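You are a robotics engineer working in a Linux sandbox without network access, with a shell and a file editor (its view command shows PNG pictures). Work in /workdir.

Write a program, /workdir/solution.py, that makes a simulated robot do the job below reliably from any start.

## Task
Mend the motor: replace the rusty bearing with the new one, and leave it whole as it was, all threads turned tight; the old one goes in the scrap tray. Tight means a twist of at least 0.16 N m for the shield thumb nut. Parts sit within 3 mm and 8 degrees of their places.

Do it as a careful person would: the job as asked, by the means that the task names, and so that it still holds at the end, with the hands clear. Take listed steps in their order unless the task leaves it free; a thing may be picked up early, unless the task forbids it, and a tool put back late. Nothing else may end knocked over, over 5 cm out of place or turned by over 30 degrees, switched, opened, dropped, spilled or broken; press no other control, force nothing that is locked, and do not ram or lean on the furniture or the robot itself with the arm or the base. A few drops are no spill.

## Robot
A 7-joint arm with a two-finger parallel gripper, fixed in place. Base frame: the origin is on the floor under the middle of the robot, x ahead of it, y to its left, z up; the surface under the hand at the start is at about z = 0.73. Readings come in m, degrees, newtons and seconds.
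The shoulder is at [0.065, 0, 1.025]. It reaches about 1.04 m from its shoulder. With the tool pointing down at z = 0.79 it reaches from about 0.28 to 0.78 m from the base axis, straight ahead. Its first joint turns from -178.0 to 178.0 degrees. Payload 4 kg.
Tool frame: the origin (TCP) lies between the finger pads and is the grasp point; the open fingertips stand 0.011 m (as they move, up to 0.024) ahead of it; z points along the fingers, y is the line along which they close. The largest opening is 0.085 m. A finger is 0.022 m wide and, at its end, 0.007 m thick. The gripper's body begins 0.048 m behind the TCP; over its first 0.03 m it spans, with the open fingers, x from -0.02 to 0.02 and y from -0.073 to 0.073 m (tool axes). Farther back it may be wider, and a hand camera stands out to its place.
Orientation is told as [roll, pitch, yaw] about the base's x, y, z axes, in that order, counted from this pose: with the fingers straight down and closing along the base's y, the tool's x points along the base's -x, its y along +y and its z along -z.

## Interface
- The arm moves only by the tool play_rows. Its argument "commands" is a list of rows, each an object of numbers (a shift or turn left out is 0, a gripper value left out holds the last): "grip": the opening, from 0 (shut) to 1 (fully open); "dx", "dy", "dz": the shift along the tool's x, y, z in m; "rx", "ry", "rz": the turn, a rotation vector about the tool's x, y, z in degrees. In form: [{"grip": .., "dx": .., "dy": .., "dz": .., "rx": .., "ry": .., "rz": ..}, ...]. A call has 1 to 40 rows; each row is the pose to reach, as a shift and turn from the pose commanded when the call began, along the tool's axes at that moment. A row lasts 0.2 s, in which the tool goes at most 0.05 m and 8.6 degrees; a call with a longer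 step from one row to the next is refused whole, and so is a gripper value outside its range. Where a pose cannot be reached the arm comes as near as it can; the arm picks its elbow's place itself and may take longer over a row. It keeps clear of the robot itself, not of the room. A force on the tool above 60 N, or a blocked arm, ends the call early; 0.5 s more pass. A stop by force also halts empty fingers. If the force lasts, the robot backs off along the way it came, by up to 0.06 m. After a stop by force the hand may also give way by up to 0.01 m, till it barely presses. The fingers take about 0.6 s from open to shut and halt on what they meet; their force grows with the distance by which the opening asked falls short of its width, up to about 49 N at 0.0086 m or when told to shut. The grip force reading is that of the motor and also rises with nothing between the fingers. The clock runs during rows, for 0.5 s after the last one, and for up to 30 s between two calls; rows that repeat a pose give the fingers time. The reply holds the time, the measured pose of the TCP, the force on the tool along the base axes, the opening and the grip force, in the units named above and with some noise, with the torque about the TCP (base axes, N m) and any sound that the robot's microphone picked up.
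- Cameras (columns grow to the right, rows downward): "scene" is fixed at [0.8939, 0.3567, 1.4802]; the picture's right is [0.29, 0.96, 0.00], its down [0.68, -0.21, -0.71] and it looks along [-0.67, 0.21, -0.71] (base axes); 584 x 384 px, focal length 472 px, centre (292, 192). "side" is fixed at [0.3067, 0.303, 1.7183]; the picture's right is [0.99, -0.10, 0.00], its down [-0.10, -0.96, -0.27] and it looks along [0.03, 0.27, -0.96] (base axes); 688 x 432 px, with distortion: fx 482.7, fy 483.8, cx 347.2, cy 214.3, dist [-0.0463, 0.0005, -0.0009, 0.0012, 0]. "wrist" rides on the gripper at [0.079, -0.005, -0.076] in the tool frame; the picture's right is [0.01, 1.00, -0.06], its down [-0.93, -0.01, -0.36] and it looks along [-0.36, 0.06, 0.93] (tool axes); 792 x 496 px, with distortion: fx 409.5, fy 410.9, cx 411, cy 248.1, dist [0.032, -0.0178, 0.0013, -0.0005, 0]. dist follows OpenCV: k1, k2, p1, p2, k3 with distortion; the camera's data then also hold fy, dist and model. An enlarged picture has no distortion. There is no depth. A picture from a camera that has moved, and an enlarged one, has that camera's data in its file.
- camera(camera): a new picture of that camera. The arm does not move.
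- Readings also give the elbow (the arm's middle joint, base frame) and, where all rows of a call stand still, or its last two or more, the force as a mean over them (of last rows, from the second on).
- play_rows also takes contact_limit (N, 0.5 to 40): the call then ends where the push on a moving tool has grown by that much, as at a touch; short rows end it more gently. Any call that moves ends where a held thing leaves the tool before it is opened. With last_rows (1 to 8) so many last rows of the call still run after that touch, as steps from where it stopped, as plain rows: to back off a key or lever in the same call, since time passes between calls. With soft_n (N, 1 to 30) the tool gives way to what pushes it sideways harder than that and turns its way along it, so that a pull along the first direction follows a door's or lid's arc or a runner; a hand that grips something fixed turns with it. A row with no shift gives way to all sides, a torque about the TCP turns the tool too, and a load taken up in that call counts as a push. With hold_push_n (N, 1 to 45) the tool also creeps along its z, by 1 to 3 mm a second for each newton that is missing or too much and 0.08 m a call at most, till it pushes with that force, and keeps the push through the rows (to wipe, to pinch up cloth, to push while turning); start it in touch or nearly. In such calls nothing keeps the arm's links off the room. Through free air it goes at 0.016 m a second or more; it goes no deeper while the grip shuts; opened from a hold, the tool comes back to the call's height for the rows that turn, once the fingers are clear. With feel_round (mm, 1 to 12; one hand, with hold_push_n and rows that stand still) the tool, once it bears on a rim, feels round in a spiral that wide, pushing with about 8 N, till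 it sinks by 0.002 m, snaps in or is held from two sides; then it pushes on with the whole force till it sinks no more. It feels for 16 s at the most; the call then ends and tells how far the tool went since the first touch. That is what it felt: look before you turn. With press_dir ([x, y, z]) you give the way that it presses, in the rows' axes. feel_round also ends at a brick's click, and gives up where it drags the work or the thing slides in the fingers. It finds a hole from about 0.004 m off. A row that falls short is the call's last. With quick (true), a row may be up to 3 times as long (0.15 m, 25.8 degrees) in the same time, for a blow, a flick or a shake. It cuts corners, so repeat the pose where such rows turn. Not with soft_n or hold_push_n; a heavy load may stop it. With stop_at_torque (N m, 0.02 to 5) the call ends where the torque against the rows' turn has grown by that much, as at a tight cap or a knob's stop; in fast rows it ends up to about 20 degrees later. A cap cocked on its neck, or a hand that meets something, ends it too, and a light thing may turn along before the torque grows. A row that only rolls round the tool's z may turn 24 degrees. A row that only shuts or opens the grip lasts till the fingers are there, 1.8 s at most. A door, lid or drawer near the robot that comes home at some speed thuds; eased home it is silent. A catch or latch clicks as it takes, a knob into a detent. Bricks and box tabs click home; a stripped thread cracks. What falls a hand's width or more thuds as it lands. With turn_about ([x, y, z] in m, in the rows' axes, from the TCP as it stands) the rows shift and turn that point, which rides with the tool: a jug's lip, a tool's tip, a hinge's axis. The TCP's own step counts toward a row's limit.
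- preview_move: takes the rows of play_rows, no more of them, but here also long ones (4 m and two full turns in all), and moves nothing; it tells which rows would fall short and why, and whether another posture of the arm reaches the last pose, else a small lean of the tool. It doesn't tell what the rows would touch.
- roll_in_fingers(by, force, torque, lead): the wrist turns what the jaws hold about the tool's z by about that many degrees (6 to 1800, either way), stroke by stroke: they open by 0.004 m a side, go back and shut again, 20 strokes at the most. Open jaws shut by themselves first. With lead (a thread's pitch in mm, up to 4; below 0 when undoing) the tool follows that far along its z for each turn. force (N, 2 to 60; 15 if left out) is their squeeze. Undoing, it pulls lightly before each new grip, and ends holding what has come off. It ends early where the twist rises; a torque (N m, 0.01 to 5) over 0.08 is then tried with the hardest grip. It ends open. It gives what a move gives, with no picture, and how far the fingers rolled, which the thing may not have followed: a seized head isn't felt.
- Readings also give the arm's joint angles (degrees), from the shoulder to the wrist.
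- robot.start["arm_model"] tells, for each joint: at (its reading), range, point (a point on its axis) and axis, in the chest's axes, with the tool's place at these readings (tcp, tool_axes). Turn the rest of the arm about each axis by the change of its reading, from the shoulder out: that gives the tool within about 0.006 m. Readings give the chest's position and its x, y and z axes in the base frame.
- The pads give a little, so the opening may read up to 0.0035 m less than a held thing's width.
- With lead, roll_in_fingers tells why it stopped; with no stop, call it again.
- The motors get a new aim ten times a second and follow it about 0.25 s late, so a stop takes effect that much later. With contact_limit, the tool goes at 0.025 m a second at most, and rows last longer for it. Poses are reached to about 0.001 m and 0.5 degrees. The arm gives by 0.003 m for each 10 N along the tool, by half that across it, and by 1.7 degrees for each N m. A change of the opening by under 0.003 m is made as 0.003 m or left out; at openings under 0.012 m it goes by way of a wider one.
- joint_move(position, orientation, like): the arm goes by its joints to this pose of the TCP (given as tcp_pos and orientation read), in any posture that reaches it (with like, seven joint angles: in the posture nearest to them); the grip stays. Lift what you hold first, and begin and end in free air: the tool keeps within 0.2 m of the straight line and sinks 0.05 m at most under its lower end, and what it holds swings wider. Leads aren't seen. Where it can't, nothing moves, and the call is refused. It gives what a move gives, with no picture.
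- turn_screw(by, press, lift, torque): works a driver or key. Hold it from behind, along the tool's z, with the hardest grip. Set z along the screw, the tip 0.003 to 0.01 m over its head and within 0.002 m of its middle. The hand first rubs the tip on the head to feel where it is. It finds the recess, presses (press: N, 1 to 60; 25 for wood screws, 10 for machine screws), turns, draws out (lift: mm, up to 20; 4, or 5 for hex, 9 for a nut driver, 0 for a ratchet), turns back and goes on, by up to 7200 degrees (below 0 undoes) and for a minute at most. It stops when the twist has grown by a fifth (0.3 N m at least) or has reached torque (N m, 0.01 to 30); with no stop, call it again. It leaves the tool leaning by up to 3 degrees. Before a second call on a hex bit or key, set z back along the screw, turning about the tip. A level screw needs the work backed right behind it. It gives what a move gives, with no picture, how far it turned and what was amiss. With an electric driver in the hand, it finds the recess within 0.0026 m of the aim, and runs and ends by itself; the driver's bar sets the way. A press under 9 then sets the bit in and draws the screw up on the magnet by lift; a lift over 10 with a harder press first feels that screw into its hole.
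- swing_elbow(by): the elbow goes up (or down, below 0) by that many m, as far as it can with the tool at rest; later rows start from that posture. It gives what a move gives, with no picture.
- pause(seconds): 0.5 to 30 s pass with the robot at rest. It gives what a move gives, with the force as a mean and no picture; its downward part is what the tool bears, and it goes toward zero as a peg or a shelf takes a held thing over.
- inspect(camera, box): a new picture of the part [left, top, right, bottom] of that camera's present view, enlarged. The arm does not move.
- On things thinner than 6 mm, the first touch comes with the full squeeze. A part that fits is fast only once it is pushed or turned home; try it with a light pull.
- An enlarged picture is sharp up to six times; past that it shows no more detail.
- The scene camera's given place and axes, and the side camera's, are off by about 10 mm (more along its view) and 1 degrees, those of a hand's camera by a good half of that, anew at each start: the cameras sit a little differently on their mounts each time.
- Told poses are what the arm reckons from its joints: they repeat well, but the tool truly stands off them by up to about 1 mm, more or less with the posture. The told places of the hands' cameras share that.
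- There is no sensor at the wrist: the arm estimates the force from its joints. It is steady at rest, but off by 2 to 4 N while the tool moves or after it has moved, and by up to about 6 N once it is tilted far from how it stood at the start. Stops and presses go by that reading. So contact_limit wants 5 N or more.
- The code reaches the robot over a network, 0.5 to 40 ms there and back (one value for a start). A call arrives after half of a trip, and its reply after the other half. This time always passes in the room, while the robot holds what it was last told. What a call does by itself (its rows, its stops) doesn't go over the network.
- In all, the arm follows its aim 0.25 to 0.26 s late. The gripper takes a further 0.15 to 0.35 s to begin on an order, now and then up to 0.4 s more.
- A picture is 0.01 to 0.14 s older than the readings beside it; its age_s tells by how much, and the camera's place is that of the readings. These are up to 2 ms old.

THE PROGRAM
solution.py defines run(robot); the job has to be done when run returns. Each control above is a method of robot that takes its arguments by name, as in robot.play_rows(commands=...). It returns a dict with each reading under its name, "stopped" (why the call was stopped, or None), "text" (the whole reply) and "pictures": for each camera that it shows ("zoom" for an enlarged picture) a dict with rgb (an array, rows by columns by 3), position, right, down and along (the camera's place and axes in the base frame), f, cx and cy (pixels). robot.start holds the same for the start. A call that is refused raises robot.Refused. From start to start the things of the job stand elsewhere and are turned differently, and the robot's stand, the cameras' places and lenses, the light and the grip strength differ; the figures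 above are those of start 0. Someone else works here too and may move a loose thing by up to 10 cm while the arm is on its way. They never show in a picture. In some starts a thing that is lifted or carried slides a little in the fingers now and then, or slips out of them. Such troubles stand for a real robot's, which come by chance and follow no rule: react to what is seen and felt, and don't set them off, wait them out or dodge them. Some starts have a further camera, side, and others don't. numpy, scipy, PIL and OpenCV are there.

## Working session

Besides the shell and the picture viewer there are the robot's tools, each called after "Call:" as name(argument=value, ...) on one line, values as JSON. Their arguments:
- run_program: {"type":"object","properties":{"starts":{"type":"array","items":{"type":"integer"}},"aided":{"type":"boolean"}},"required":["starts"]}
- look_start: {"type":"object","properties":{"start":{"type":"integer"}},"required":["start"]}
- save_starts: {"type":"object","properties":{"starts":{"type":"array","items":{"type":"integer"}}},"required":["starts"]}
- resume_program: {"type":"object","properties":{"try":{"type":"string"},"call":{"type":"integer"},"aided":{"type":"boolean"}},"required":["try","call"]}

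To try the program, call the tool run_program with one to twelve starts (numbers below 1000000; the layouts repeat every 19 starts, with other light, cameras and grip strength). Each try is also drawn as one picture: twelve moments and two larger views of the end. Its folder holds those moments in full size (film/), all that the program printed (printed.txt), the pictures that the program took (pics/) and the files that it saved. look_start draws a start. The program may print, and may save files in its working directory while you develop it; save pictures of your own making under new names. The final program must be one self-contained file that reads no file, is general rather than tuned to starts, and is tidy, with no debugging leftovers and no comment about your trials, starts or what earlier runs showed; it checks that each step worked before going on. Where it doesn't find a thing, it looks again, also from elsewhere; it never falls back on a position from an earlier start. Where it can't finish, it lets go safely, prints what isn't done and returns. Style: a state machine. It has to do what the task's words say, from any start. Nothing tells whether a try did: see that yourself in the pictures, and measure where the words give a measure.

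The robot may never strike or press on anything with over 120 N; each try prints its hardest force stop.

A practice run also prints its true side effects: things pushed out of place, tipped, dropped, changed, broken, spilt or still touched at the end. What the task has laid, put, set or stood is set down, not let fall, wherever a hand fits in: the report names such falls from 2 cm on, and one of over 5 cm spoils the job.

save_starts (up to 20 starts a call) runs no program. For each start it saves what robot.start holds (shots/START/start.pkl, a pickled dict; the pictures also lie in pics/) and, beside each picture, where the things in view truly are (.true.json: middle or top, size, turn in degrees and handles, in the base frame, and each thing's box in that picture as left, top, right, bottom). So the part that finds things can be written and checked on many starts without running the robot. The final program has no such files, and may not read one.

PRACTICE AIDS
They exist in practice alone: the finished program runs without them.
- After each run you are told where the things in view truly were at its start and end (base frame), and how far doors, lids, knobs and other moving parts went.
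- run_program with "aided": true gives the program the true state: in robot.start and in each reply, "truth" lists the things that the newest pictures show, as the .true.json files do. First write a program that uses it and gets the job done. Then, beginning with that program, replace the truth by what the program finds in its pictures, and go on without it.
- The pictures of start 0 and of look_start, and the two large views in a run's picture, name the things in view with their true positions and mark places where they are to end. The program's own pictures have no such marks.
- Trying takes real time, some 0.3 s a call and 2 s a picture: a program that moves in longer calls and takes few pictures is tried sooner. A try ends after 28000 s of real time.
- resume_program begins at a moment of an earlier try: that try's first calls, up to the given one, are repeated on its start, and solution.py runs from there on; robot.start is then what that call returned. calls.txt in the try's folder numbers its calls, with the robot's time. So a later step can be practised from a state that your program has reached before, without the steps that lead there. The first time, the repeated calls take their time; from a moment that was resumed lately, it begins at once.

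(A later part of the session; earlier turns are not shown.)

```bash
cd /workdir && sed -n 1,610p src/c_job.py
```

```text
# ---------------------------------------------------------------- the job

BENCH_Z = 0.74  # rough height of the work; the true one is measured
BOARD = 0.0115  # thickness of the board that the work stands on
TRAY_RADIUS, TRAY_RIM, TRAY_FLOOR = 0.065, 0.021, 0.004
TRAY_WALLS = repeated(chain((48, -38.5, 0), (48, 38.5, 0), (-48, 38.5, 0), gap=8), 2)[:, :3]  # mm
STROKE, PITCH = 120, 1 * MM  # a wider stroke would swing the knuckles into the shaft
SHORT_ROLL, LONG_ROLL = 25, 85  # degrees; past a quarter turn the motor's two ends could be mistaken
TIGHTENING = 0.3  # N m; much more would turn the whole motor
PRESSING, NUDGING = 50.0, 10.0  # N
CELL = 4 * MM  # of the map of the bench
TRIES, MOST_STEPS = 6, 200
TURNS = np.array(sorted(range(-180, 180, 10), key=abs))
WIDE = (SHIELD, FAN)  # in the hand, these hide the motor from the camera


class Place(Enum):
    MOTOR = auto()
    HAND = auto()
    BENCH = auto()
    TRAY = auto()


class State(Enum):
    FIND_MOTOR = auto()
    CALIBRATE = auto()
    SURVEY = auto()
    CHOOSE = auto()
    TAKE_OFF = auto()
    PARK = auto()
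    DISCARD = auto()
    FETCH = auto()
    TURN_UP = auto()
    TURN_OVER = auto()
    MOUNT = auto()
    SECURE = auto()
    INSPECT = auto()
    ALIGN_FAN = auto()
    RECOVER = auto()
    GIVE_UP = auto()
    END = auto()


@dataclass(eq=False)
class Part:
    name: str
    shape: Shape
    x: float = 0.0            # where its seat lies along the motor's x, mm
    pin: float = SHAFT_TOP    # height of the shaft or stud that it goes on, mm
    warm: bool = False        # in colour
    place: Place = Place.MOTOR
    secured: bool = True      # known to sit home and fast
    astray: bool = False      # it fell or is in the way, and has to be set down anew
    twist: float = 0.0        # its heading on the motor, degrees
    pose: Pose = None         # where it was last known to be
    spot: np.ndarray = None   # where it waits on the bench

    def colour_fits(self, view, pose):
        """The two ranges overlap, since the light may have any cast."""
        low, high = (0.07, 1) if self.warm else (-1, 0.14)
        return self.shape in WIDE or low < warmth(view, pose) < high


@dataclass
class Hold:
    """How a part sits in the hand, in tool axes, and how the camera saw it when it was gripped."""
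    foot: np.ndarray
    axes: np.ndarray
    seen: tuple = None
    true: bool = True  # it has not slid far enough to want a new grip


class Repair:
    """Each state is the method of its name, and returns the next state."""

    def __init__(self, robot):
        self.robot, self.arm = robot, Arm(robot)
        self.old = Part("rusty bearing", BEARING, warm=True)
        self.new = Part("new bearing", BEARING, place=Place.BENCH, secured=False)
        self.shield, self.fan, self.cap = Part("shield", SHIELD), Part("fan", FAN), Part("cap", CAP)
        self.nuts = [Part("first nut", NUT, -STUD_X, STUD_TOP, warm=True),
                     Part("second nut", NUT, STUD_X, STUD_TOP, warm=True)]
        self.stack = [self.new, self.shield, *self.nuts, self.fan, self.cap]
        self.part = self.hold = self.motor = self.tray = self.cells = self.room = None
        self.setbacks = Counter()

    def run(self):
        state, steps = State.FIND_MOTOR, 0
        while state is not State.END:
            steps += 1
            if steps > MOST_STEPS:
                state = State.GIVE_UP
            try:
                state = getattr(self, state.name.lower())()
            except (Setback, self.robot.Refused, ValueError, LookupError) as trouble:
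                print(f"{state.name}, {self.part.name if self.part else 'motor'}: {trouble}")
                self.setbacks[state, self.part] += 1
                if state is State.GIVE_UP:
                    return
                state = State.RECOVER if self.setbacks[state, self.part] < TRIES else State.GIVE_UP

    # ------------------------------------------------------------ states

    def find_motor(self):
        """Looks down on one likely place after another till the wrist camera sees the fan."""
        roll = math.copysign(110, self.arm.joints[6])
        self.arm.make_ready(BENCH_Z + 0.29, roll)  # any higher, the robot may be in its own way
        for place in self.likely_places():
            axes = hand_axes(place, azimuth(place) + roll, standoff=0.22)
            self.arm.glide(place - 0.22 * axes[:, 2], axes)
            fan = recognise(self.arm.view(), FAN, Pose(place), 0.22,
                            sizes=np.geomspace(0.8, 1.25, 9), size=0.05)
            if fan:
                self.motor = Pose(at_height(fan.at, BENCH_Z), fan.yaw, fan.size)
                return State.CALIBRATE
        raise Setback("it is not to be seen")

    def calibrate(self):
        """Solves the motor's pose and size and the camera's mount from views and one touch."""
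        arm, motor, views = self.arm, self.motor, []
        crown = joined(self.seated(FAN), self.seated(CAP))
        side = math.copysign(1, wrap(heading_of(arm.axes) - azimuth(motor.at)))
        for height, roll, aside in ((0.26, 110, 0.08), (0.21, 110, -0.06), (0.21, 20, 0),
                                    (0.26, -70, 0.08), (0.22, -70, -0.07), (0.195, -70, 0)):
            heading = azimuth(motor.at) + side * roll
            at = at_height(motor.at, BENCH_Z + height) + spin(heading) @ [0, aside, 0]
            arm.glide(at, hand_axes(at, heading))
            view = arm.view()
            fan = recognise(view, FAN, replace(motor, at=motor.point([0, 0, FAN.seat])), 0.04,
                            sizes=np.geomspace(0.8, 1.25, 9), size=0.05)
            if not fan:
                raise Setback("it went out of sight")
            views.append((arm.close_up(view, joined(crown, PLATE), motor), fan))
        motor = triangulate(views, motor)
        views = [view for view, _ in views]
        motor = fit(views, crown, motor, 3 * MM, z=0.01, yaw=5, size=0.05, mount=True)
        yaw = plate_heading(views, motor, azimuth(motor.at) - 15)
        self.fan.twist = wrap(motor.yaw - yaw, FAN.period)
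        edges = joined(moved(crown, yaw=self.fan.twist), PLATE)
        self.motor = fit(views, edges, replace(motor, yaw=yaw), 2 * MM,
                         z=0.01, yaw=2, size=0.02, mount=True)
        arm.grip(CAP.straddle * self.mm)
        self.hover(self.motor.at, BENCH_Z + 0.19 - self.floor)
        if not arm.feel(-0.075 * UP, 2 * MM):
            raise Setback("the cap is not where it was seen")
        top = arm.at[2] - fingertip(arm.width)
        arm.rise(BENCH_Z + 0.19)
        error = top - self.motor.point([0, 0, MOTOR_HEIGHT])[2]
        for view in views:
            view.correct(view.error + np.r_[error * UP @ views[-1].told_axes, 0, 0, 0])
        summit = fit(views, moved(edges, [0, 0, -MOTOR_HEIGHT]),
                     replace(self.motor, at=at_height(self.motor.at, top)), 2 * MM,
                     yaw=2, size=0.02, mount=True)
        self.motor = replace(summit, at=summit.point([0, 0, -MOTOR_HEIGHT]))
        if min(view.support(edges, self.motor) for view in views) < 0.4:
            raise Setback("its pictures do not agree")
        arm.camera_error = views[0].error
        return State.CHOOSE

    def survey(self):
        """Sees where the loose things stand now, and finds bare bench for the parts still to come off."""
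        arm, bare = self.arm, False
        arm.grip(FULL_OPENING)
        for x in (-200, 265):
            middle = self.motor.point([x, 0, 0])
            self.hover(middle, 0.26)
            view = arm.view()
            colours, valid, self.cells = view.from_above(self.motor.at, 0.5, CELL)
            shares = tint(cv2.GaussianBlur(colours, (0, 0), 0.7))
            usual = np.median(shares[valid & (abs(apart(self.cells, self.motor.at) - 0.15) < 0.04)], axis=0)
            bare = bare | valid & (np.linalg.norm(shares - usual, axis=-1) < 0.03)
            self.tray = find_tray(view, middle + TRAY_RIM * UP) or self.tray
            for part in (p for p in self.stack if p.place is Place.BENCH):
                place, radius = (part.pose.at, 0.12) if part.pose else (middle, 0.25)
                if apart(place, middle) < 0.25:
                    part.pose = self.spot_on_bench(view, part, place, radius) or part.pose
        if self.room is None:
            bare |= apart(self.cells, self.motor.at) < MOTOR_RADIUS * self.mm
            labels, _ = ndimage.label(ndimage.median_filter(bare, 3))
            bare = labels == labels[len(bare) // 2, len(bare) // 2]
            self.room = CELL * (ndimage.distance_transform_edt(bare) - ndimage.distance_transform_edt(~bare))
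        if not self.tray:
            self.locate_tray()
        if not self.new.pose and not self.locate(self.new):
            raise Setback("the new bearing is not to be seen")
        waiting = [p for p in (self.fan, self.shield, self.cap, *self.nuts) if p.place is Place.MOTOR]
        for part in waiting:
            part.spot = None
        for part in waiting:
            part.spot = self.free_spot(part)
        return State.TAKE_OFF

    def choose(self):
        """Strips the motor from the top till the old bearing is scrapped, then builds it up."""
        if self.strays():
            self.part = min(self.strays(), key=lambda p: self.setbacks[State.FETCH, p])
            return State.FETCH
        if self.old.place is not Place.TRAY:
            self.part = next((p for p in reversed(self.stack) if p.place is Place.MOTOR), self.old)
            if self.part is not self.old:
                return State.SURVEY
            return State.TAKE_OFF if self.part.place is Place.MOTOR else State.FETCH
        self.part = next((p for p in self.stack if not p.secured), None)
        if not self.part:
            return State.INSPECT
        if self.part.place is not Place.MOTOR:
            return State.FETCH
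        return State.TAKE_OFF if self.setbacks[State.SECURE, self.part] == 2 else State.SECURE

    def take_off(self):
        part, shape = self.part, self.part.shape
        self.arm.grip(self.opening(shape))
        self.locate_motor()
        part.pose = self.seat(part)
        if not part.secured:
            self.feel_for(part)
            self.arm.shift(5 * MM * UP)
            self.arm.grip(self.opening(shape))
        part.secured = False
        if shape is NUT:
            self.unscrew(part)
        else:
            leaning_out = (azimuth(self.motor.at), 25)  # so the shoulder has strength left to pull
            self.grasp(part, *(leaning_out if shape is CAP else (self.motor.yaw, 0)))
            self.measure_hold()
            free = self.motor.point([0, 0, SHAFT_TOP + 1])[2] + self.hold.foot[2]
            if not self.slide(free):
                raise Setback("it does not come off")
        part.place = Place.HAND
        self.arm.rise(self.clear_height())
        self.check_grip()
        return self.onward(State.PARK)

    def park(self):
        part = self.part
        if part.spot is None:
            part.spot = self.free_spot(part)
        pose = Pose(part.spot, self.motor.yaw + part.twist, self.motor.size)
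        headings = self.motor.yaw + 70 * max(self.setbacks[State.PARK, part] - 1, 0) + TURNS
        ways = {heading: self.hand_for(pose, heading) for heading in headings}
        if not self.set_down(pose, self.roomiest(part, ways)):
            self.room = np.minimum(self.room, apart(self.cells, part.spot) - 0.03)
            part.spot = None
            raise Setback("it does not come to stand")
        self.arm.rise(self.floor + 0.1)
        if not self.spot_on_bench(self.arm.view(), part, part.pose.at, 0.02):
            raise Setback("it does not stand where it was put")
        return State.CHOOSE

    def discard(self):
        self.locate_tray()
        bearing = azimuth(self.tray.at)
        if not self.set_down(Pose(at_height(self.tray.at, self.floor + TRAY_FLOOR), 0, self.motor.size),
                             bearing + wrap(self.tray.yaw + 90 - bearing, 180)):
            raise Setback("it does not come to lie in the tray")
        if not self.is_scrapped():
            raise Setback("it does not show in the tray")
        return State.CHOOSE

    def fetch(self):
        part = self.part
        self.arm.grip(self.opening(part.shape))
        if part is self.old and self.is_scrapped():
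            return State.CHOOSE
        if part is self.shield and part.astray and self.is_upturned():
            return State.TURN_OVER
        if part.shape in WIDE and not part.astray:
            self.locate_motor()
        fan_on, failures = self.fan.place is Place.MOTOR, self.setbacks[State.FETCH, part]
        if (fan_on and part.astray and failures > 2) or not self.locate(part):
            if fan_on:  # the blades may hide or cover it
                part.astray, self.part = True, self.fan
                return State.SURVEY
            if failures == 2:  # it may lie under the fan on the bench
                part.pose = replace(part.pose, at=self.fan.pose.at)
                self.make_room(part)
            raise Setback("it is not to be seen")
        self.grasp(part, *self.best_grip(part))
        part.astray |= not part.pose.upright()
        if not part.astray:
            self.measure_hold()
        if not self.hold.true:
            raise Setback("it is not where it was seen")
        part.place = Place.HAND
        self.arm.rise(self.clear_height())
        self.check_grip()
        return self.onward(State.PARK if part.astray else State.MOUNT)

    def turn_up(self):
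        """Sets a fallen part down with the hand tipped far over, which gives it a quarter turn."""
        arm, part = self.arm, self.part
        spot, heading = self.tipping_spot(part)
        axes = fingers_down(heading, 60)
        at = spot + 0.012 * UP - 0.02 * axes[:, 2]
        self.travel(at + 0.04 * UP, axes)
        if abs(arm.touch_down(at[2])) > LEEWAY:
            raise Setback("it does not come to stand")
        part.pose, part.place, self.hold = Pose(spot, 0, self.motor.size), Place.BENCH, None
        arm.grip(self.opening(part.shape))
        arm.rise(self.clear_height())
        return State.CHOOSE

    def turn_over(self):
        """Lifts the upturned shield by one ear, stands it on the other and lays it down the far way."""
        arm, length = self.arm, (STUD_X + SHIELD.radius) * self.mm
        spot, heading = self.tipping_spot(self.shield)
        toe, axes = spot + spin(heading) @ [length / 2, 0, 0], fingers_down(heading, 85)
        self.grasp_ear()
        try:
            arm.rise(self.floor + 0.28)
            arm.glide(toe + 0.28 * UP + 0.01 * axes[:, 2], axes)
            if abs(arm.touch_down(self.floor + length)) > LEEWAY:
                raise Setback("it does not come to stand")
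            length = arm.aim[2] - self.floor - MM  # the ear pivots between the pads from here on
            arm.play([(toe - length * fingers_down(heading, lean)[:, 2],
                       fingers_down(heading, min(85, 120 - 1.4 * lean)), None) for lean in range(2, 82, 2)])
        except Setback:
            if arm.width > 0.015:
                arm.touch_down(self.floor + 0.04)
            raise
        finally:
            self.lose(self.shield)
        arm.grip(arm.width + 0.012)
        arm.rise(self.clear_height())
        return State.FETCH

    def mount(self):
        """Lowers the part over its shaft or stud, trying round about where it catches."""
        arm, part, shape = self.arm, self.part, self.part.shape
        if shape not in WIDE:
            self.locate_motor()
        seat = self.seat(part)
        slack = 1.8 * MM if shape is BEARING else 3 * MM
        heading = self.motor.yaw + (STROKE / 2 if shape is NUT else 0)
        goal = replace(seat, at=self.motor.point([part.x, 0, shape.perch]))
        at = self.bring_over(goal, heading, (part.pin - shape.perch) * self.mm + 0.015)
        if not self.hold.true:
            raise Setback("it has slid in the fingers")
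        arm.snapped = False
        for offset in self.offsets():
            if offset.any():
                arm.shift(2 * MM * UP)
                arm.shift(at_height(at + offset, arm.aim[2]) - arm.aim)
            high = arm.touch_down(at[2])
            self.check_grip()
            if high < slack:
                break
        if high >= slack or high < -5 * MM and shape is not BEARING:
            raise Setback("it does not go on")
        if shape is BEARING:
            self.slide(at[2] + (shape.seat - shape.perch) * self.mm + MM)
        arm.grip(self.opening(shape))
        part.place, part.pose, part.spot, self.hold = Place.MOTOR, goal, None, None
        return State.SECURE

    def secure(self):
        """Screws or presses the part home, and proves that by the height of its top."""
        part, shape = self.part, self.part.shape
        if shape is NUT:
            self.screw_on(part)
            self.tighten(part)
        high = self.feel_for(part)
        if shape in (BEARING, CAP):
            high -= self.arm.press(PRESSING)
        elif shape in WIDE and high > MM:
            high -= self.arm.press(NUDGING)
        self.arm.rise(self.clear_height())
        if not -1.5 * MM < high < (0.6 * MM if shape is CAP and not self.arm.snapped else 1.5 * MM):
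            raise Setback("it does not sit home")
        part.secured = True
        return State.CHOOSE

    def inspect(self):
        self.arm.grip(FULL_OPENING)
        if not self.is_scrapped():
            raise Setback("the rusty bearing does not show in the tray")
        self.locate_motor()
        if abs(self.fan_drift()) > 4:
            return State.ALIGN_FAN
        self.hover(self.motor.at, 0.25)
        print("The motor is mended.")
        return State.END

    def align_fan(self):
        """Turns the fan, which spins freely on its shaft, back to the heading that it had."""
        self.part = fan = self.fan
        fan.pose = replace(self.seat(fan), yaw=fan.pose.yaw)
        self.arm.grip(self.opening(FAN))
        self.grasp(fan, self.motor.yaw, 0)
        self.arm.twirl([(0, self.fan_drift() * f, None) for f in np.linspace(0.1, 1, 10)])
        self.hold = None
        self.arm.grip(self.opening(FAN))
        self.arm.rise(self.clear_height())
        return State.INSPECT

    def recover(self):
        """Gets the hand clear. A part still held is set down; a lost one is looked for."""
        if not self.arm.camera_error.any():
            return State.FIND_MOTOR
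        arm, part = self.arm, self.part or self.old
        arm.relax()
        if part.place is Place.HAND and self.hold and self.is_gripped():
            arm.get_clear(self.clear_height())
            return self.onward(State.PARK)
        self.hold = None
        arm.grip(self.opening(part.shape))
        arm.get_clear(self.clear_height())
        if part.place is Place.HAND:
            self.lose(part)
            if part.shape in (BEARING, CAP) and apart(arm.at, self.motor.at) < 0.01:
                part.place, part.astray = Place.MOTOR, False  # the shaft may have caught it
        elif part.place is Place.MOTOR and not part.secured:
            with suppress(Setback):
                self.locate_motor()
        return State.CHOOSE

    def give_up(self):
        """Tells what is left to do, sets down what the hand holds and gets clear."""
        undone = [f"the {p.name} is not in place" for p in self.stack if not p.secured]
        if self.old.place is not Place.TRAY:
            undone.append("the rusty bearing is not in the tray")
        print("Not done:", "; ".join(undone) or "the last check")
        self.recover()
        if self.hold:
            self.hover(self.free_spot(self.part))
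            self.arm.touch_down(self.floor + self.hold.foot[2])
            self.arm.grip(self.opening(self.part.shape))
            self.arm.rise(self.clear_height())
        return State.END

    def onward(self, usual):
        """The state that deals with the part in the hand."""
        if not self.part.pose.upright():
            return State.TURN_UP
        return State.DISCARD if self.part is self.old else usual

    # ------------------------------------------------------------ the model of the bench

    @property
    def mm(self):
        """A millimetre of the shapes, in m."""
        return MM * self.motor.size

    @property
    def floor(self):
        return self.motor.at[2]

    @staticmethod
    def seated(shape, twist=0.0):
        return moved(joined(shape.face, shape.detail), [0, 0, shape.seat], twist)

    def seat(self, part):
        return Pose(self.motor.point([part.x, 0, part.shape.seat]),
                    self.motor.yaw + part.twist, self.motor.size)

    def fan_drift(self):
        """How far the fan has spun since it was mounted; the motor's heading is read from its blades."""
        return wrap(self.seat(self.fan).yaw - self.fan.pose.yaw, FAN.period)

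    def opening(self, shape):
        return shape.waist * self.mm + 0.012

    def strays(self):
        return [p for p in (*self.stack, self.old) if p.astray]

    def lose(self, part):
        """Notes that a part has fallen somewhere under the hand."""
        part.place, part.astray, part.spot = Place.BENCH, True, None
        part.pose = Pose(at_height(self.arm.at, self.floor), part.pose.yaw, self.motor.size)

    def make_room(self, part):
        """Frees all spots and marks the loose parts close to this one to be moved; True if any are."""
        close = [p for p in self.stack if p is not part and p.place is Place.BENCH and not p.astray
                 and apart(p.pose.at, part.pose.at) < (p.shape.radius + part.shape.radius + 22) * self.mm]
        for other in self.stack:
            other.astray, other.spot = other.astray or other in close, None
        return bool(close)

    def motor_shape(self):
        """How the motor looks from above with the parts that are on it now."""
        top = self.seated(CAP) if self.cap.place is Place.MOTOR else SHAFT
        for part in (self.fan, self.shield):
            if part.place is Place.MOTOR:
                return replace(part.shape, face=moved(part.shape.face, [0, 0, part.shape.seat], part.twist),
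                               detail=joined(PLATE, top, moved(part.shape.detail, [0, 0, part.shape.seat])))
        return replace(SHIELD, face=HOUSING, detail=joined(PLATE, top, STUDS))

    def obstacles(self, but):
        """Everything on the bench, or due to stand there, but one part: (foot, radius, height).

        For a part that is to be picked up from among them, motor and tray are given more exactly.
        """
        exact = but.place is Place.BENCH
        pillars = [(x, y, 40, 5) for x in (-52, 52) for y in (-34, 34)]
        if exact:
            pillars += [(0, 0, 47, 61), (0, 0, 6, SHAFT_TOP)]
            pillars += [(0, 0, 21, 76)] * (self.shield.place is Place.MOTOR)
            pillars += [(0, 0, FAN.radius, 97), (0, 0, 19, 114)] * (self.fan.place is Place.MOTOR)
            pillars += [(nut.x, 0, 11, 77 if nut.place is Place.MOTOR else 68) for nut in self.nuts]
        else:
            pillars += [(0, 0, FAN.radius, MOTOR_HEIGHT)]
        things = [(self.motor.point([x, y, 0]), r * self.mm, h * self.mm) for x, y, r, h in pillars]
        if self.tray and exact:
            things += [(at, 4 * MM, TRAY_RIM) for at in self.tray.point(TRAY_WALLS)]
        elif self.tray:
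            things.append((self.tray.at, TRAY_RADIUS, TRAY_RIM))
        for part in (*self.stack, self.old):
            at = part.pose.at if part.place in (Place.BENCH, Place.TRAY) and part.pose else part.spot
            if part is not but and at is not None:
                things.append((at, part.shape.radius * self.mm, part.shape.height * self.mm))
        return things

    def hand_room(self, part, at, axes):
        """The least gap between other things and the hand at this pose, opened for the part."""
        half, lowest = self.opening(part.shape) / 2, min(at[..., 2].min() - 0.024 - self.floor, 0.01)
        things = [thing for thing in self.obstacles(part) if thing[2] > lowest]
        pieces = [(0, half + 0.005, 0.01, 0.012), (0, half + 0.02, -0.024, 0.016),
                  (0, 0.055, -0.053, 0.02), (0.079, 0.025, -0.073, 0.025),
                  (0, 0, -0.12, 0.04), (0, 0, -0.2, 0.05), (0, 0, -0.3, 0.06)]
        balls = [(at + axes @ [x, side, z], girth) for x, y, z, girth in pieces for side in {-y, y}]
        return np.min([np.maximum(apart(ball, foot) - radius, ball[..., 2] - self.floor - height) - girth
                       for ball, girth in balls for foot, radius, height in things], axis=0)

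    def room_at(self, points):
        """How far the points lie inside the bare part of the bench."""
        index = np.clip(np.round((points - self.cells[0, 0]) / CELL), 0, len(self.room) - 1).astype(int)
        return self.room[index[..., 1], index[..., 0]]

    def spot_costs(self, part, axes):
        """How ill each cell suits for setting the part down with the hand in these axes."""
        radius, along = part.shape.radius * self.mm, axes[:, 2]
        at = self.cells + part.shape.tips * self.mm * UP - 0.023 * along
        gaps = [apart(self.cells, foot) - r - radius for foot, r, _ in self.obstacles(part)]
        gaps += [self.room - max(radius / 2, 0.02), self.room_at(at - 0.1 * along) + 0.05,
                 self.hand_room(part, at, axes)]
        unsure = [p.pose.at for p in self.strays() if p is not part]  # these get five times the berth
        gaps += [(apart(self.cells, place) - radius) / 5 for place in unsure]
        carrying = 1 if part.shape in WIDE or part.astray else 4  # a small part that falls may roll far
        cost = (carrying * apart(self.cells, self.motor.at) + 0.5 * apart(self.cells, SHOULDER)
                - 50 * np.minimum(np.min(gaps, axis=0), 0.018))
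        wrist = (at - HAND_LENGTH * along - SHOULDER)[..., :2]
        span = np.linalg.norm(wrist, axis=-1)
        handy = (span > 0.33 + 0.1 * math.hypot(*along[:2])) & (abs(wrist @ along[:2]) < 0.35 * span)
        return np.where(handy & in_reach(self.cells + 0.14 * UP, along), cost, np.inf)

    def cheapest(self, costs):
        return self.cells[np.unravel_index(costs.argmin(), costs.shape)]

    def free_spot(self, part):
        """The bare place nearest to motor and robot that has room for the part and the hand."""
        return self.cheapest(self.spot_costs(part, fingers_down(self.motor.yaw)))

    def tipping_spot(self, part):
        """The best place and heading for setting the part down with the hand tipped far over."""
        costs = {heading: self.spot_costs(part, fingers_down(heading, 60))
                 + self.spot_costs(part, fingers_down(heading, -10)) for heading in range(0, 360, 30)}
        heading = min(costs, key=lambda h: costs[h].min())
        return self.cheapest(costs[heading]), heading

    def roomiest(self, part, ways):
        """The first key of ways whose hand pose has enough room, or else the most."""
        def merit(way):
            at, axes = ways[way]
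            if abs(wrap(heading_of(axes) - azimuth(at))) > 165:
                return -math.inf
            room = min(self.hand_room(part, at, axes), 0.015)
            for side in (-1, 1):
                finger = at + axes @ [0, side * (self.opening(part.shape) / 2 + 0.005), 0.023]
                if finger[2] < self.floor - 3 * MM:
                    room = min(room, -self.room_at(finger) - 0.012)
            return room - 0.05 * abs(axes[2, 1]) - 0.006 * list(ways).index(way) / len(ways)

        return max(ways, key=merit)

    def grip_pose(self, part, heading, pitch):
        """The hand's pose for gripping a part, whichever way up it lies."""
        shape, axis = part.shape, part.pose.axes()[:, 2]
        lean = math.hypot(*axis[:2])
        if part.pose.upright():
            tips = part.pose.point([0, 0, shape.tips + 9 * lean])
        else:
            drop = abs(axis[2]) * shape.height / 2 + lean * shape.radius - shape.tips
            middle = part.pose.point([0, 0, shape.height / 2])
            tips = middle + at_height(axis * shape.height / 3, -drop) * self.mm
        axes = hand_axes(tips + 0.07 * UP, heading, pitch)
        return tips - axes[:, 2] * fingertip(shape.waist * self.mm) + 0.011 * abs(axes[2, 0]) * UP, axes

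    def best_grip(self, part):
        """The heading and pitch at which a part on the bench is gripped best; retries vary them."""
        shape, axis = part.shape, part.pose.axes()[:, 2]
        retries = max(self.setbacks[State.FETCH, part] - 1, 0)
        if math.hypot(*axis[:2]) * shape.radius > 7:
            headings = math.degrees(math.atan2(axis[1], axis[0])) + np.array([0, -16, 16, 180])
        elif shape.period:
            turned = wrap(part.pose.yaw - part.twist - self.motor.yaw, shape.period)
            headings = self.motor.yaw + turned + TURNS
        else:
            headings = self.motor.yaw + 70 * retries + TURNS
        pitches = (0,) if axis[2] > 0.3 else (-20, -10, 0)
        if part.astray and retries:
            pitches += (-20, 20)
        return self.roomiest(part, {(heading, pitch): self.grip_pose(part, heading, pitch)
                                    for heading in headings for pitch in pitches})

    # ------------------------------------------------------------ looking

    def likely_places(self):
        """Where the fixed cameras show a fan or are aimed, then places in an arc before the robot."""
```

```bash
cd /workdir && sed -n 610,1040p src/c_job.py; cat dev/resume_snap.py; cat dev/snap.py; cat build.sh; cat dev/ed.py
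```

```text
        """Where the fixed cameras show a fan or are aimed, then places in an arc before the robot."""
        level = BENCH_Z + FAN.seat * MM
        views = [View(self.robot.camera(camera=name)["pictures"][name])
                 for name in ("side", "scene") if name in self.robot.start["pictures"]]
        aims = [Pose(view.onto_level(view.at + view.axes[:, 2], level)) for view in views]
        fans = [recognise(view, FAN, aim, 0.4, sizes=(0.94, 1, 1.06), size=0.05)
                for view, aim in zip(views, aims)]
        places = [at_height(pose.at, level) for pose in fans + aims if pose]
        ahead = np.clip(azimuth(self.arm.at), -45, 45)
        places += [at_height(SHOULDER, level) + spin(ahead + side) @ [0.5, 0, 0]
                   for side in (0, 30, -30, 60, -60)]
        return [place for place in places if 0.3 < apart(place, SHOULDER) < 0.75]

    def lookouts(self, last):
        """Places to look for a thing: where it was last, round that, then round the motor."""
        places = [] if last is None else [at_height(last.at, self.floor)]
        places += [places[0] + spin(a) @ [0.09, 0, 0] for a in range(0, 360, 90) if last]
        places += [self.motor.point([x, y, 0]) for x, y in
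                   ((330, -90), (330, 90), (0, 110), (-260, 90), (-260, -90), (0, -110))]
        for index, place in enumerate(places):
            if 0.3 < apart(place, SHOULDER) < 0.88:
                self.hover(place, 0.28 if index else 0.22)
                yield self.arm.view(), place

    def locate_motor(self):
        shape = self.motor_shape()
        edges = joined(shape.face, shape.detail)
        for heading in (0, 0, 60, -60):
            self.hover(self.motor.at, turned=heading)
            view = self.arm.view()
            pose = recognise(view, shape, self.motor, 0.12)
            if pose:
                if self.fan.place is not Place.MOTOR:
                    pose = replace(pose, yaw=plate_heading([view], pose, self.motor.yaw))
                pose = fit([self.arm.close_up(view, edges, pose)], edges, pose, 1.5 * MM, yaw=3)
                shifted, self.motor = apart(pose.at, self.motor.at), pose
                if shifted < 0.01:
                    return
        raise Setback("the motor is not to be seen")

    def locate_tray(self):
        for view, place in self.lookouts(self.tray):
            tray = find_tray(view, place + TRAY_RIM * UP)
            if tray:
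                self.tray = tray
                return view
        raise Setback("the tray is not to be seen")

    def is_scrapped(self):
        """Looks whether the old bearing lies in the tray, and notes it."""
        view = self.locate_tray()
        guess = Pose(at_height(self.tray.at, self.floor + TRAY_FLOOR), 0, self.motor.size)
        pose = recognise(view, BEARING, guess, 0.045, z=0.01)
        if pose:
            self.old.place, self.old.pose, self.old.astray = Place.TRAY, pose, False
        return bool(pose)

    def is_upturned(self):
        """Looks whether the fallen shield lies on its hub, and notes where."""
        pose = self.shield.pose
        for height in (0.22, 0.0):
            guess = Pose(at_height(pose.at, self.floor), pose.yaw, self.motor.size)
            self.hover(guess.at, height)
            view = self.arm.view()
            pose = recognise(view, UPTURNED, guess, 0.16, self.taken(view, self.shield), z=0.01, tilt=0.1)
            if not pose or view.support(UPTURNED.face, pose) < 0.7 or view.support(POCKET, pose) < 0.4:
                return False
        self.shield.pose = pose
        return True

    def taken(self, view, part):
        """The circles of the bench that other things fill, as the camera sees them."""
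        tops = [(p.pose.point([0, 0, p.shape.height / 2]), p.shape.radius) for p in (*self.stack, self.old)
                if p is not part and p.pose and p.place in (Place.BENCH, Place.TRAY) and not p.astray]
        tops += [(self.motor.point([x, 0, z]), r) for x, z, r in
                 ((0, 10, 50), (0, 60, 45), (0, 120, 20), (STUD_X, 70, 16), (-STUD_X, 70, 16))]
        return [(view.onto_level(top, self.floor + 0.01), r * self.mm) for top, r in tops]

    def spot_on_bench(self, view, part, place, radius, mistaken=()):
        """The pose of a part that stands upright within radius of the place, or None."""
        guess = Pose(at_height(place, self.floor), part.pose.yaw if part.pose else 0, self.motor.size)
        return recognise(view, part.shape, guess, radius, [*self.taken(view, part), *mistaken],
                         z=0.005, tilt=0.1 * part.astray)

    def sightings(self, view, part, place, mistaken):
        """Tries in turn whether a part stands on the bench, lies on the motor or has fallen over."""
        shape, motor = part.shape, self.motor
        yield self.spot_on_bench(view, part, place, 0.16, mistaken)
        top = BLADES_Z if self.fan.place is Place.MOTOR else NUT.seat
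        on_top = replace(motor, at=motor.point([0, 0, top]))
        if shape.barrels:
            alike = [self.seat(nut) for nut in self.nuts if nut.place is Place.MOTOR or shape is CAP]
            alike = mistaken + [(pose.at, 0.015) for pose in alike]
            if part.astray:
                yield recognise(view, shape, on_top, 0.08, [(motor.at, 0.015), *alike], z=0.01)
            yield self.spot_fallen(view, part, place, 0.16, mistaken + self.taken(view, part))
            if part.astray and shape is NUT:
                yield self.spot_fallen(view, part, on_top.at, 0.07, alike)
        else:
            if part.astray:
                yield recognise_askew(view, shape, on_top, 0.07, mistaken)
            yield recognise_askew(view, shape, replace(motor, at=place), 0.16, mistaken)

    def spot_fallen(self, view, part, place, radius, taken):
        """Enlarges the small lumps round a place; the pose of the one most like the part, or None."""
        lumps = find_lumps(view, place + 0.01 * UP, radius, taken)
        guesses = [Pose(at - 0.01 * UP, 0, self.motor.size) for at in lumps if self.room_at(at) > -0.07]
        guesses = [guess for guess in guesses if part.colour_fits(view, guess)][:3]
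        matches = [attitude(self.arm.close_up(view, CAP.face, guess), part.shape, guess) for guess in guesses]
        matches = [(support, pose) for support, pose in matches
                   if not covered(pose.point([0, 0, part.shape.height / 2]), taken)]
        return max([(0.42, None), *matches], key=itemgetter(0))[1]

    def locate(self, part):
        """Looks for a loose part; True once the hand stands close above it."""
        last, mistaken = part.pose, []
        for view, place in self.lookouts(last):
            poses = self.sightings(view, part, place, mistaken)
            pose = next((pose for pose in poses if pose and part.colour_fits(view, pose)), None)
            if pose:
                part.pose = pose
                part.pose = self.examine(part) or last
                if part.pose is not last:
                    return True
                mistaken.append((pose.at, 0.012))
        return False

    def examine(self, part):
        """Goes close above a part and measures its pose; None if it proves not to be there."""
        arm, shape = self.arm, part.shape
        edges, yaw = joined(shape.face, shape.detail), 3 * bool(shape.period)
        guess, (heading, pitch) = part.pose, self.best_grip(part)
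        if shape.barrels:
            foot = guess.point([0, 0, shape.height / 2]) - shape.height / 2 * self.mm * UP
            guess = replace(guess, at=foot, tilt=(0, 0))
        room = self.hand_room(part, *self.grip_pose(part, heading, pitch))
        failures = self.setbacks[State.FETCH, part]
        if room < 0 and failures and self.make_room(part):
            raise Setback("other parts leave no room for the fingers")
        if room < -0.012:
            return None
        if part.astray and failures % 2:  # something may have hidden it from that side
            heading -= math.copysign(45, wrap(heading - azimuth(guess.at)))
        near = guess.point([0, 0, shape.height]) + 0.055 * UP
        while self.hand_room(part, near, hand_axes(near, heading)) < 3 * MM:
            near = near + 0.01 * UP
        self.hover(at_height(near, self.floor), turned=heading - self.motor.yaw)
        arm.glide(near, hand_axes(near, heading), contact_limit=2 * TOUCH)
        view = arm.view()
        pose = recognise(view, shape, guess, 0.02, z=0.01, tilt=0.1 * part.astray)
        view = arm.close_up(view, edges, pose or guess)
        if shape.barrels:
            support, fallen = attitude(view, shape, pose or guess)
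            if support < 0.5 or not part.colour_fits(view, fallen):
                return None
            if not fallen.upright():
                return fit([view], outline_from(view, shape, fallen), fallen, MM, z=0.01, tilt=0.05)
        if not pose or not part.colour_fits(view, pose):
            return None
        pose = fit([view], edges, pose, MM, z=0.01, yaw=yaw, tilt=0.1 * part.astray)
        matches, height = [(view.support(edges, pose) - 0.1, pose)], shape.height * self.mm
        for level in (self.floor, self.floor - BOARD):
            foot = view.onto_level(pose.point([0, 0, shape.height]), level + height) - height * UP
            standing = fit([view], edges, Pose(foot, pose.yaw, pose.size), MM, yaw=yaw)
            matches.append((view.support(edges, standing), standing))
        return max(matches, key=itemgetter(0))[1]

    def held_pose(self):
        axes = self.arm.axes @ self.hold.axes
        tilt = np.cross(UP, axes[:, 2])
        level = turn(-tilt) @ axes
        return Pose(self.arm.at + self.arm.axes @ self.hold.foot,
                    math.degrees(math.atan2(level[1, 0], level[0, 0])), self.motor.size, tuple(tilt[:2]))

    def measure_hold(self):
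        """Compares the held part with how it looked before, and follows any slide in the fingers."""
        arm, hold, shape = self.arm, self.hold, self.part.shape
        edges = joined(shape.face, shape.detail)
        pose = self.held_pose()
        view = arm.close_up(arm.view(), edges, pose)
        pose = fit([view], edges, pose, 2.5 * MM, xy=0.003, z=0.003, yaw=3 * bool(shape.period), tilt=0.1)
        seen = ((pose.at - arm.at) @ arm.axes, arm.axes.T @ pose.axes())
        if view.support(edges, pose) < 0.5:
            hold.true = False
            return False
        if not hold.seen:
            hold.seen, hold.true = seen, abs(seen[0][0] - hold.foot[0]) < 2.5 * MM
        shift, tipped = seen[0] - hold.seen[0], seen[1] @ hold.seen[1].T
        slide = max(np.linalg.norm(shift), 0.04 * Rotation.from_matrix(tipped).magnitude())
        if slide > MM:
            self.hold = Hold(hold.foot + shift, tipped @ hold.axes, seen, hold.true and slide < 4 * MM)
        return slide > MM

    # ------------------------------------------------------------ handling

    def clear_height(self):
        """The TCP's height at which fingers and load pass over the motor."""
        hanging = max(0.024, self.hold.foot[2] if self.hold else 0)
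        return self.floor + MOTOR_HEIGHT * self.mm + 0.025 + hanging

    def travel(self, at, axes):
        """Goes to a pose over everything that stands on the bench."""
        arm, clear = self.arm, self.clear_height()
        if apart(arm.aim, at) > 0.02:
            arm.rise(clear)
            if at[2] < clear - MM:
                over = at_height(at, clear)
                arm.glide(over, axes if in_reach(over, axes[:, 2]) else hand_axes(over, heading_of(axes)))
        arm.glide(at, axes)

    def hover(self, place, height=0.0, turned=0.0):
        """Points the hand at a place on the bench from at least that height."""
        height = max(height, self.clear_height() - self.floor)
        axes = hand_axes(place, self.motor.yaw + turned, standoff=1.05 * height)
        self.travel(place + axes[:, 2] * height / axes[2, 2], axes)

    def grasp(self, part, heading, pitch):
        arm, (at, axes) = self.arm, self.grip_pose(part, heading, pitch)
        if abs(wrap(heading - heading_of(arm.axes))) > 25:
            arm.rise(self.clear_height())
            self.travel(at + 0.05 * UP, axes)
        arm.glide(at_height(at, arm.aim[2]), axes)
        if arm.feel(at - arm.aim) and arm.at[2] > at[2] + (7 if part.astray else 2) * MM:
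            raise Setback("the fingers met something on their way down")
        arm.grip(0)
        foot, held = (part.pose.at - arm.at) @ arm.axes, axes.T @ part.pose.axes()
        squared = turn(np.cross(held[:, 2], held[:, 2] * [1, 0, 1]))  # by the pads, as they close
        self.hold = Hold(foot * [1, 0, 1], squared @ held)
        self.check_grip()

    def grasp_ear(self):
        """Grips the upturned shield across the ear that has the more room."""
        arm, pose, width, ways = self.arm, self.shield.pose, EAR_WIDTH * self.mm, {}
        for side in (pose.yaw, pose.yaw + 180):
            at = replace(pose, yaw=side).point([STUD_X, 0, 8]) + fingertip(width) * UP
            ways[side] = at, hand_axes(at + 0.05 * UP, side)
        at, axes = ways[self.roomiest(self.shield, ways)]
        arm.grip(width + 0.012)
        self.travel(at + 0.05 * UP, axes)
        if arm.feel(at - arm.aim):
            raise Setback("the fingers met something on their way down")
        arm.grip(0)
        if abs(arm.width - width) > 4 * MM:
            raise Setback("its ear is not in the fingers")

    def is_gripped(self):
        return self.arm.squeeze > 5 and -4 * MM < self.arm.width - self.part.shape.waist * self.mm < 3 * MM

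    def check_grip(self):
        if not self.is_gripped():
            raise Setback("it is not in the fingers")

    def hand_for(self, pose, heading):
        """The tool's pose that puts the held part at the pose, with this heading if the part's is free."""
        axes = pose.axes() @ self.hold.axes.T
        if self.part.astray or not self.part.shape.period:
            axes = spin(heading - heading_of(axes)) @ axes
        top = pose.at - axes @ self.hold.foot + 0.03 * UP
        if not in_reach(top, axes[:, 2]):
            axes = hand_axes(top, heading_of(axes))
        return pose.at - axes @ self.hold.foot, axes

    def bring_over(self, pose, heading, gap):
        """Carries the held part to gap above the pose; gives the TCP's place for the pose itself."""
        for _ in range(3):
            at, axes = self.hand_for(pose, heading)
            self.travel(at + gap * UP, axes)
            self.check_grip()
            if not self.measure_hold():
                break
        return at

    def set_down(self, pose, heading):
        """Lowers the held part till it stands, and lets go; False if it meets something else."""
        high = self.arm.touch_down(self.bring_over(pose, heading, 0.06)[2])
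        self.check_grip()
        if abs(high) > LEEWAY:
            return False
        self.part.pose, self.part.place, self.part.astray, self.hold = pose, Place.BENCH, False, None
        self.arm.grip(self.opening(self.part.shape))
        return True

    def slide(self, z):
        """Works the gripped part along the shaft till the TCP is at z; False if it sticks.

        A bearing is twisted to and fro on the way, which takes most of the friction away.
        """
        arm, stalls = self.arm, 0
        way = math.copysign(1, z - arm.at[2])
        while way * (z - arm.at[2]) > 0 and stalls < 5:
            before = arm.at[2]
            lead = way * (8 + 3 * stalls) * MM + before - arm.aim[2]
            if self.part.shape is BEARING:
                swings = (20, 40, 20, 0, -20, -40, -20, 0)
                arm.twirl([(lead * i / len(swings), swing, None) for i, swing in enumerate(swings, 1)])
            else:
                arm.shift(lead * UP, 5 * MM)
            self.check_grip()
            stalls = stalls + 1 if way * (arm.at[2] - before) < MM else 0
        if abs(arm.at[2] - arm.aim[2]) > 2 * MM:
            arm.relax()
        return stalls < 5

    def feel_for(self, part):
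        """Sets the fingertips on a mounted part; tells how far its top is above where it belongs."""
        arm, shape, seat = self.arm, part.shape, self.seat(part)
        width = shape.straddle * self.mm
        at = seat.point([0, 0, shape.height]) + fingertip(width) * UP
        highest = at[2] + (part.pin - shape.seat) * self.mm
        above = np.clip(arm.aim[2] + (shape.height - shape.tips) * self.mm, at[2], highest) + 0.008
        arm.rise(above)
        arm.grip(width)
        self.travel(at_height(at, above), hand_axes(at, self.motor.yaw))
        high = arm.touch_down(at[2])
        if high < -3 * MM:
            self.lose(part)
            raise Setback("it is not on the motor")
        part.pose = replace(seat, at=seat.at + high * UP)
        return high

    @staticmethod
    def offsets():
        yield np.zeros(3)
        for radius, count in ((0.8 * MM, 6), (1.7 * MM, 10)):
            for index in range(count):
                yield spin(360 * index / count) @ [radius, 0, 0]

    # ------------------------------------------------------------ the nuts

    def strokes(self, count, way, firm=False):
        """Turns the nut between the open fingers: way is 1 for on, -1 for off.

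        Unless it is firm, the grip is so light that it slips once the nut is tight.
        """
        opened = NUT.waist * self.mm + 8 * MM
        squeeze = 0 if firm else NUT.waist * self.mm - 3 * MM
        parts = np.linspace(0, 1, 6)
        there = [(-way * PITCH * STROKE / 360 * f, way * STROKE * f) for f in parts]
        stroke = [(*step, squeeze) for step in there] + [(*step, opened) for step in there[::-1]]
        for done in range(0, count, 3):
            self.arm.twirl(stroke * min(3, count - done))

    def reach_for_nut(self, nut, tips, heading):
        arm = self.arm
        at = self.motor.point([nut.x, 0, tips]) + fingertip(NUT.waist * self.mm) * UP
        arm.rise(at[2] + 0.025)
        arm.grip(self.opening(NUT))
        self.travel(at + 0.025 * UP, hand_axes(at, heading))
        if arm.feel(at - arm.aim):
            raise Setback("the fingers met something on their way down")

    def unscrew(self, nut):
        arm = self.arm
        self.reach_for_nut(nut, 71, self.motor.yaw - STROKE / 2)
        for count in (18, 2, 2, 6, 12):
            self.strokes(2, -1, firm=True)
            self.strokes(count, -1)
            arm.grip(0)
            arm.twirl([(PITCH * f / 3, -STROKE * f, None) for f in np.linspace(0.2, 1, 5)])
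            self.check_grip()
            start = arm.at[2]
            arm.shift(3 * MM * UP, MM)
            if arm.at[2] - start > 1.8 * MM:
                self.hold = Hold((3.2 * self.mm + fingertip(arm.width)) * UP, arm.aim_axes.T)
                self.measure_hold()
                return arm.shift(0.012 * UP, 4 * MM)
            arm.shift(-(3 * MM + PITCH / 3) * UP)
            arm.grip(self.opening(NUT))
            arm.twirl([(0, STROKE * f, None) for f in np.linspace(0.2, 1, 5)])
        raise Setback("it does not come off")

    def screw_on(self, nut):
        """Runs the nut down till it stands a turn or two above its seat."""
        for _ in range(4):
            turns = self.feel_for(nut) / PITCH - 1.7
            if turns < 1:
                return
            self.reach_for_nut(nut, 71, self.motor.yaw + STROKE / 2)
            self.strokes(int(turns * 360 / STROKE), 1)
        raise Setback("it does not run down its thread")

    def tighten(self, nut):
        """Rolls the nut on till it has resisted twice; while the pads slip, it grips harder and asks less.

        The wrist may miss the twist of a nut that is seated already, so such a nut gets short rolls.
        """
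        proofs = int(any(self.resists(nut, by, 20, TIGHTENING) for by in [SHORT_ROLL] + [LONG_ROLL] * 12))
        for slips in range(8):
            proofs += self.resists(nut, SHORT_ROLL, 20 + 3 * slips, TIGHTENING - 0.012 * slips)
            if proofs == 2:
                return
        raise Setback("it does not come tight")

    def resists(self, nut, by, force, torque):
        """Rolls the nut on once; True if the wrist felt the torque, or the whole motor turned along."""
        before = self.seat(nut)
        self.reach_for_nut(nut, 69, self.motor.yaw + by / 2)
        reply = self.robot.roll_in_fingers(by=by, force=force, torque=torque, lead=PITCH / MM)
        felt = "torque asked" in self.arm.read(reply)
        self.arm.lose_aim()
        self.locate_motor()
        dragged = before.yaw - self.motor.yaw > 6 and apart(before.at, self.seat(nut).at) < 0.01
        if dragged:
            self.swing_back(nut, before.yaw)
        return felt or dragged

    def swing_back(self, nut, yaw):
        """Takes the motor by its shield and swings it round the nut, back to that heading."""
        arm, pivot, angle = self.arm, self.seat(nut).at, yaw - self.motor.yaw
        self.part, self.shield.pose = self.shield, self.seat(self.shield)
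        arm.grip(self.opening(SHIELD))
        self.grasp(self.shield, yaw - angle / 2, 0)
        arm.play([(pivot + spin(a) @ (arm.aim - pivot), spin(a) @ arm.aim_axes, None)
                  for a in np.linspace(0, angle, 25)])
        self.hold = None
        arm.grip(self.opening(SHIELD))
        self.locate_motor()
        self.part = nut
        if abs(yaw - self.motor.yaw) > 10:
            raise Setback("the motor has turned along and does not swing back")


def run(robot):
    Repair(robot).run()

def run(robot):
    S = pickle.load(open("/workdir/dev/snap.pkl", "rb")); job = Repair(_Rob(robot))
    for p in (*job.stack, job.old):
        pl, p.secured, p.astray, p.twist, po, p.spot = S["parts"][p.name]; p.place = Place[pl]; p.pose = po and Pose(*po)
    job.motor, job.tray, job.cells, job.room, job.arm.camera_error = Pose(*S["motor"]), Pose(*S["tray"]), S["cells"], S["room"], S["err"]
    job.find_motor = lambda: State.CHOOSE
    try: job.run()
    except KeyboardInterrupt: print("stopped by hook")
    except Exception: print(traceback.format_exc()[-900:])
    finally: pickle.dump(_REC, open("rec.pkl", "wb"))
import sys; sys.path.insert(0,'/workdir/dev')
from rec import *
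r=Run(sys.argv[1]); N=int(sys.argv[2])
class Stop(BaseException): pass
class Rp(Replay):
    def __getattr__(s,name):
        if s.i>N: raise Stop
        return Replay.__getattr__(s,name)
job=Repair(Rp(r))
try: job.run()
except Stop: pass
P=lambda p: p and (p.at,p.yaw,p.size,p.tilt)
pickle.dump(dict(parts={p.name:(p.place.name,p.secured,p.astray,p.twist,P(p.pose),p.spot) for p in (*job.stack,job.old)},motor=P(job.motor),tray=P(job.tray),cells=job.cells,room=job.room,err=job.arm.camera_error),open('/workdir/dev/snap.pkl','wb'))
print({p.name:(p.place.name,p.astray) for p in job.stack})
#!/bin/bash
# build.sh [final | "<stop expression>"]
cd /workdir
cat src/a_vision.py src/b_arm.py src/c_job.py > solution.py
if [ "$1" != final ]; then cat src/z_debug.py >> solution.py; echo "STOP = lambda s, name: ${1:-False}" >> solution.py; fi
python3 -m py_compile solution.py && wc -l solution.py
def edit(f,*pairs):
    f='/workdir/src/'+f; s=open(f).read()
    for p in pairs:
        if len(p)==2:
            assert s.count(p[0])==1,(s.count(p[0]),p[0]); s=s.replace(*p)
        else:
            assert s.count(p[0])==1,(s.count(p[0]),p[0]); i=s.index(p[0]); j=s.index(p[1],i+1); s=s[:i]+p[2]+s[j:]
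    open(f,'w').write(s)
```

```bash
cd /workdir && ls; ls -d */* | grep -i "362" ; D=$(ls -d */066_start362); cat $D/printed.txt; sed -n 595,640p $D/calls.txt | cut -c1-260; cat src/z_debug.py
```

```text
__pycache__
build.sh
dev
pics
runs
shots
solution.py
src
start0
runs/066_start362
runs/067_start362
FETCH, second nut: stopped in row 4: the held thing left the tool; the commanded pose is now the measured one
TURN_UP, second nut: the move left the arm's reach
TURN_UP, second nut: the move left the arm's reach
TURN_UP, second nut: the move left the arm's reach
TURN_UP, second nut: the move left the arm's reach
TURN_UP, second nut: the move left the arm's reach
TURN_UP, second nut: the move left the arm's reach
Not done: the second nut is not in place; the fan is not in place; the cap is not in place
595 1036.2 s play_rows
596 1041.2 s play_rows
597 1042.2 s pause
598 1042.2 s camera
599 1042.3 s inspect
600 1045.2 s play_rows
601 1047.7 s play_rows
602 1048.4 s play_rows
603 1051.1 s play_rows
604 1052.2 s play_rows
605 1054.0 s play_rows
606 1061.0 s play_rows
607 1064.4 s play_rows
608 1068.7 s play_rows
609 1069.4 s play_rows
610 1075.5 s play_rows
611 1076.2 s play_rows
612 1082.2 s play_rows
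613 1082.9 s play_rows
614 1088.8 s play_rows
615 1089.5 s play_rows
616 1095.5 s play_rows
617 1096.2 s play_rows
618 1102.1 s play_rows
619 1102.8 s play_rows
620 1105.3 s play_rows
621 1108.3 s swing_elbow
622 1109.8 s joint_move
623 1111.4 s play_rows
624 1118.5 s play_rows
625 1119.8 s play_rows
626 1120.7 s play_rows
627 1122.5 s play_rows


# ======== development hooks (not part of the final file)
import pickle, time, traceback
_L = open("log.txt", "w"); _REC = []; _T0 = time.time(); _S = {"n": 0, "t": 0, "truth": None, "pics": 0}
def log(*a):
    print(f"{_S['n']:4d} {_S['t']:6.1f} p{_S['pics']:<3d}", *a, file=_L, flush=True)
def f1(v, k=1000): return ",".join(f"{x*k:.1f}" for x in np.ravel(v))
def fp(p): return None if p is None else f"({f1(p.at)}|{p.yaw:.1f}|{p.size:.4f}|{f1(p.tilt,57.3)})"
class _Rob:
    def __init__(s, r): s.r = r; s.start = r.start; s.Refused = r.Refused; _S["truth"] = r.start.get("truth"); _REC.append(("start", {}, _strip(r.start)))
    def __getattr__(s, name):
        def call(**k):
            try: rep = getattr(s.r, name)(**k)
            except s.Refused as e: _REC.append((name, k, str(e))); log("REFUSED", name, e); raise
            _S["n"] += 1; _S["t"] = rep.get("t", _S["t"]); _S["truth"] = rep.get("truth") or _S["truth"]
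            _S["pics"] += len(rep.get("pictures") or ())
            _REC.append((name, k, _strip(rep)))
            if name not in ("camera", "inspect"):
                log("    .", name[:5], len(k.get("commands", ())), f1(rep["tcp_pos"]), "o", f1(rep["orientation"], 1), "F", f1(rep["contact_force"], 1), "w", f1(rep["gripper_width"]), rep["grip_force"], "j3 %.0f" % rep["joint angles"][2], (rep["stopped"] or "")[:45], rep.get("heard", ""), rep.get("fingers rolled", ""))
            return rep
        return call
def _strip(rep):
    return {**rep, "pictures": {n: {k: v for k, v in p.items() if k != "rgb"} for n, p in (rep.get("pictures") or {}).items()}}
_NAMES = {"cap": "shaft cap", "fan": "motor fan", "shield": "motor end shield", "first nut": "shield thumb nut", "second nut": "shield thumb nut"}
def _tr(name): return [(f1(t.get("centre", t.get("top"))), t["yaw"], t.get("tilt")) for t in _S["truth"] or () if t["name"] == _NAMES.get(name, name)]
def _hook(name, after):
    plain = getattr(Repair, name)
    def f(self, *a, **k):
        if name.upper() in State.__members__: log("STATE", name, self.part.name if self.part else "", int(time.time() - _T0))
        try: out = plain(self, *a, **k)
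        except Setback as e: log("SETBACK", name, e); raise
        except Exception: log("CRASH", name, traceback.format_exc()[-900:]); raise
        text = after(self, out, *a)
        if text is not None: log(" ", name, text)
        if STOP(self, name): raise KeyboardInterrupt
        return out
    setattr(Repair, name, f)
def _tl(ax): return f1(Rotation.from_matrix(ax @ np.diag([1., -1, -1])).as_rotvec(degrees=True), 1)
_AFTER = dict(
    find_motor=lambda s, o: fp(s.motor),
    calibrate=lambda s, o: f"{fp(s.motor)} err {f1(s.arm.camera_error)} twist {s.fan.twist:.1f} true {[(t['centre'], t['yaw'], t['size'][0] / .16, t['foot_top_z']) for t in _S['truth'] or () if t['name'] == 'fan motor']}",
    survey=lambda s, o: f"tray {fp(s.tray)} new {fp(s.new.pose)} spots {[f1(((p.spot - s.motor.at) @ s.motor.axes())[:2]) for p in s.stack[1:] if p.spot is not None]}",
    locate_motor=lambda s, o, *a: f"{fp(s.motor)} {_tr('fan motor')}",
    locate_tray=lambda s, o: f"{fp(s.tray)} {_tr('motor scrap')}",
    locate=lambda s, o, p, *a: f"{fp(p.pose)} {_tr(p.name)}",
    spot_fallen=lambda s, o, *a: f"{fp(o)} {_tr(s.part.name)}",
    examine=lambda s, o, p: None if o else f"rejected {fp(p.pose)} {_tr(p.name)}",
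    measure_hold=lambda s, o: f"foot {f1(s.hold.foot)} {'SLID' if o else ''} true {s.hold.true} {_tr(s.part.name)}",
    feel_for=lambda s, o, p: f"{o * 1000:.2f}")
for _n in {*_AFTER, *(n.lower() for n in State.__members__ if n != "END")}: _hook(_n, _AFTER.get(_n, lambda *a: None))
def run(robot):
    global JOB
    try:
        JOB = Repair(_Rob(robot)); JOB.run()
    except KeyboardInterrupt: print("stopped by hook")
    except Exception: print(traceback.format_exc()[-900:])
    finally:
        pickle.dump(_REC, open("rec.pkl", "wb")); print("sim", _S["t"], "real", int(time.time() - _T0), "calls", _S["n"], "pics", _S["pics"])
```

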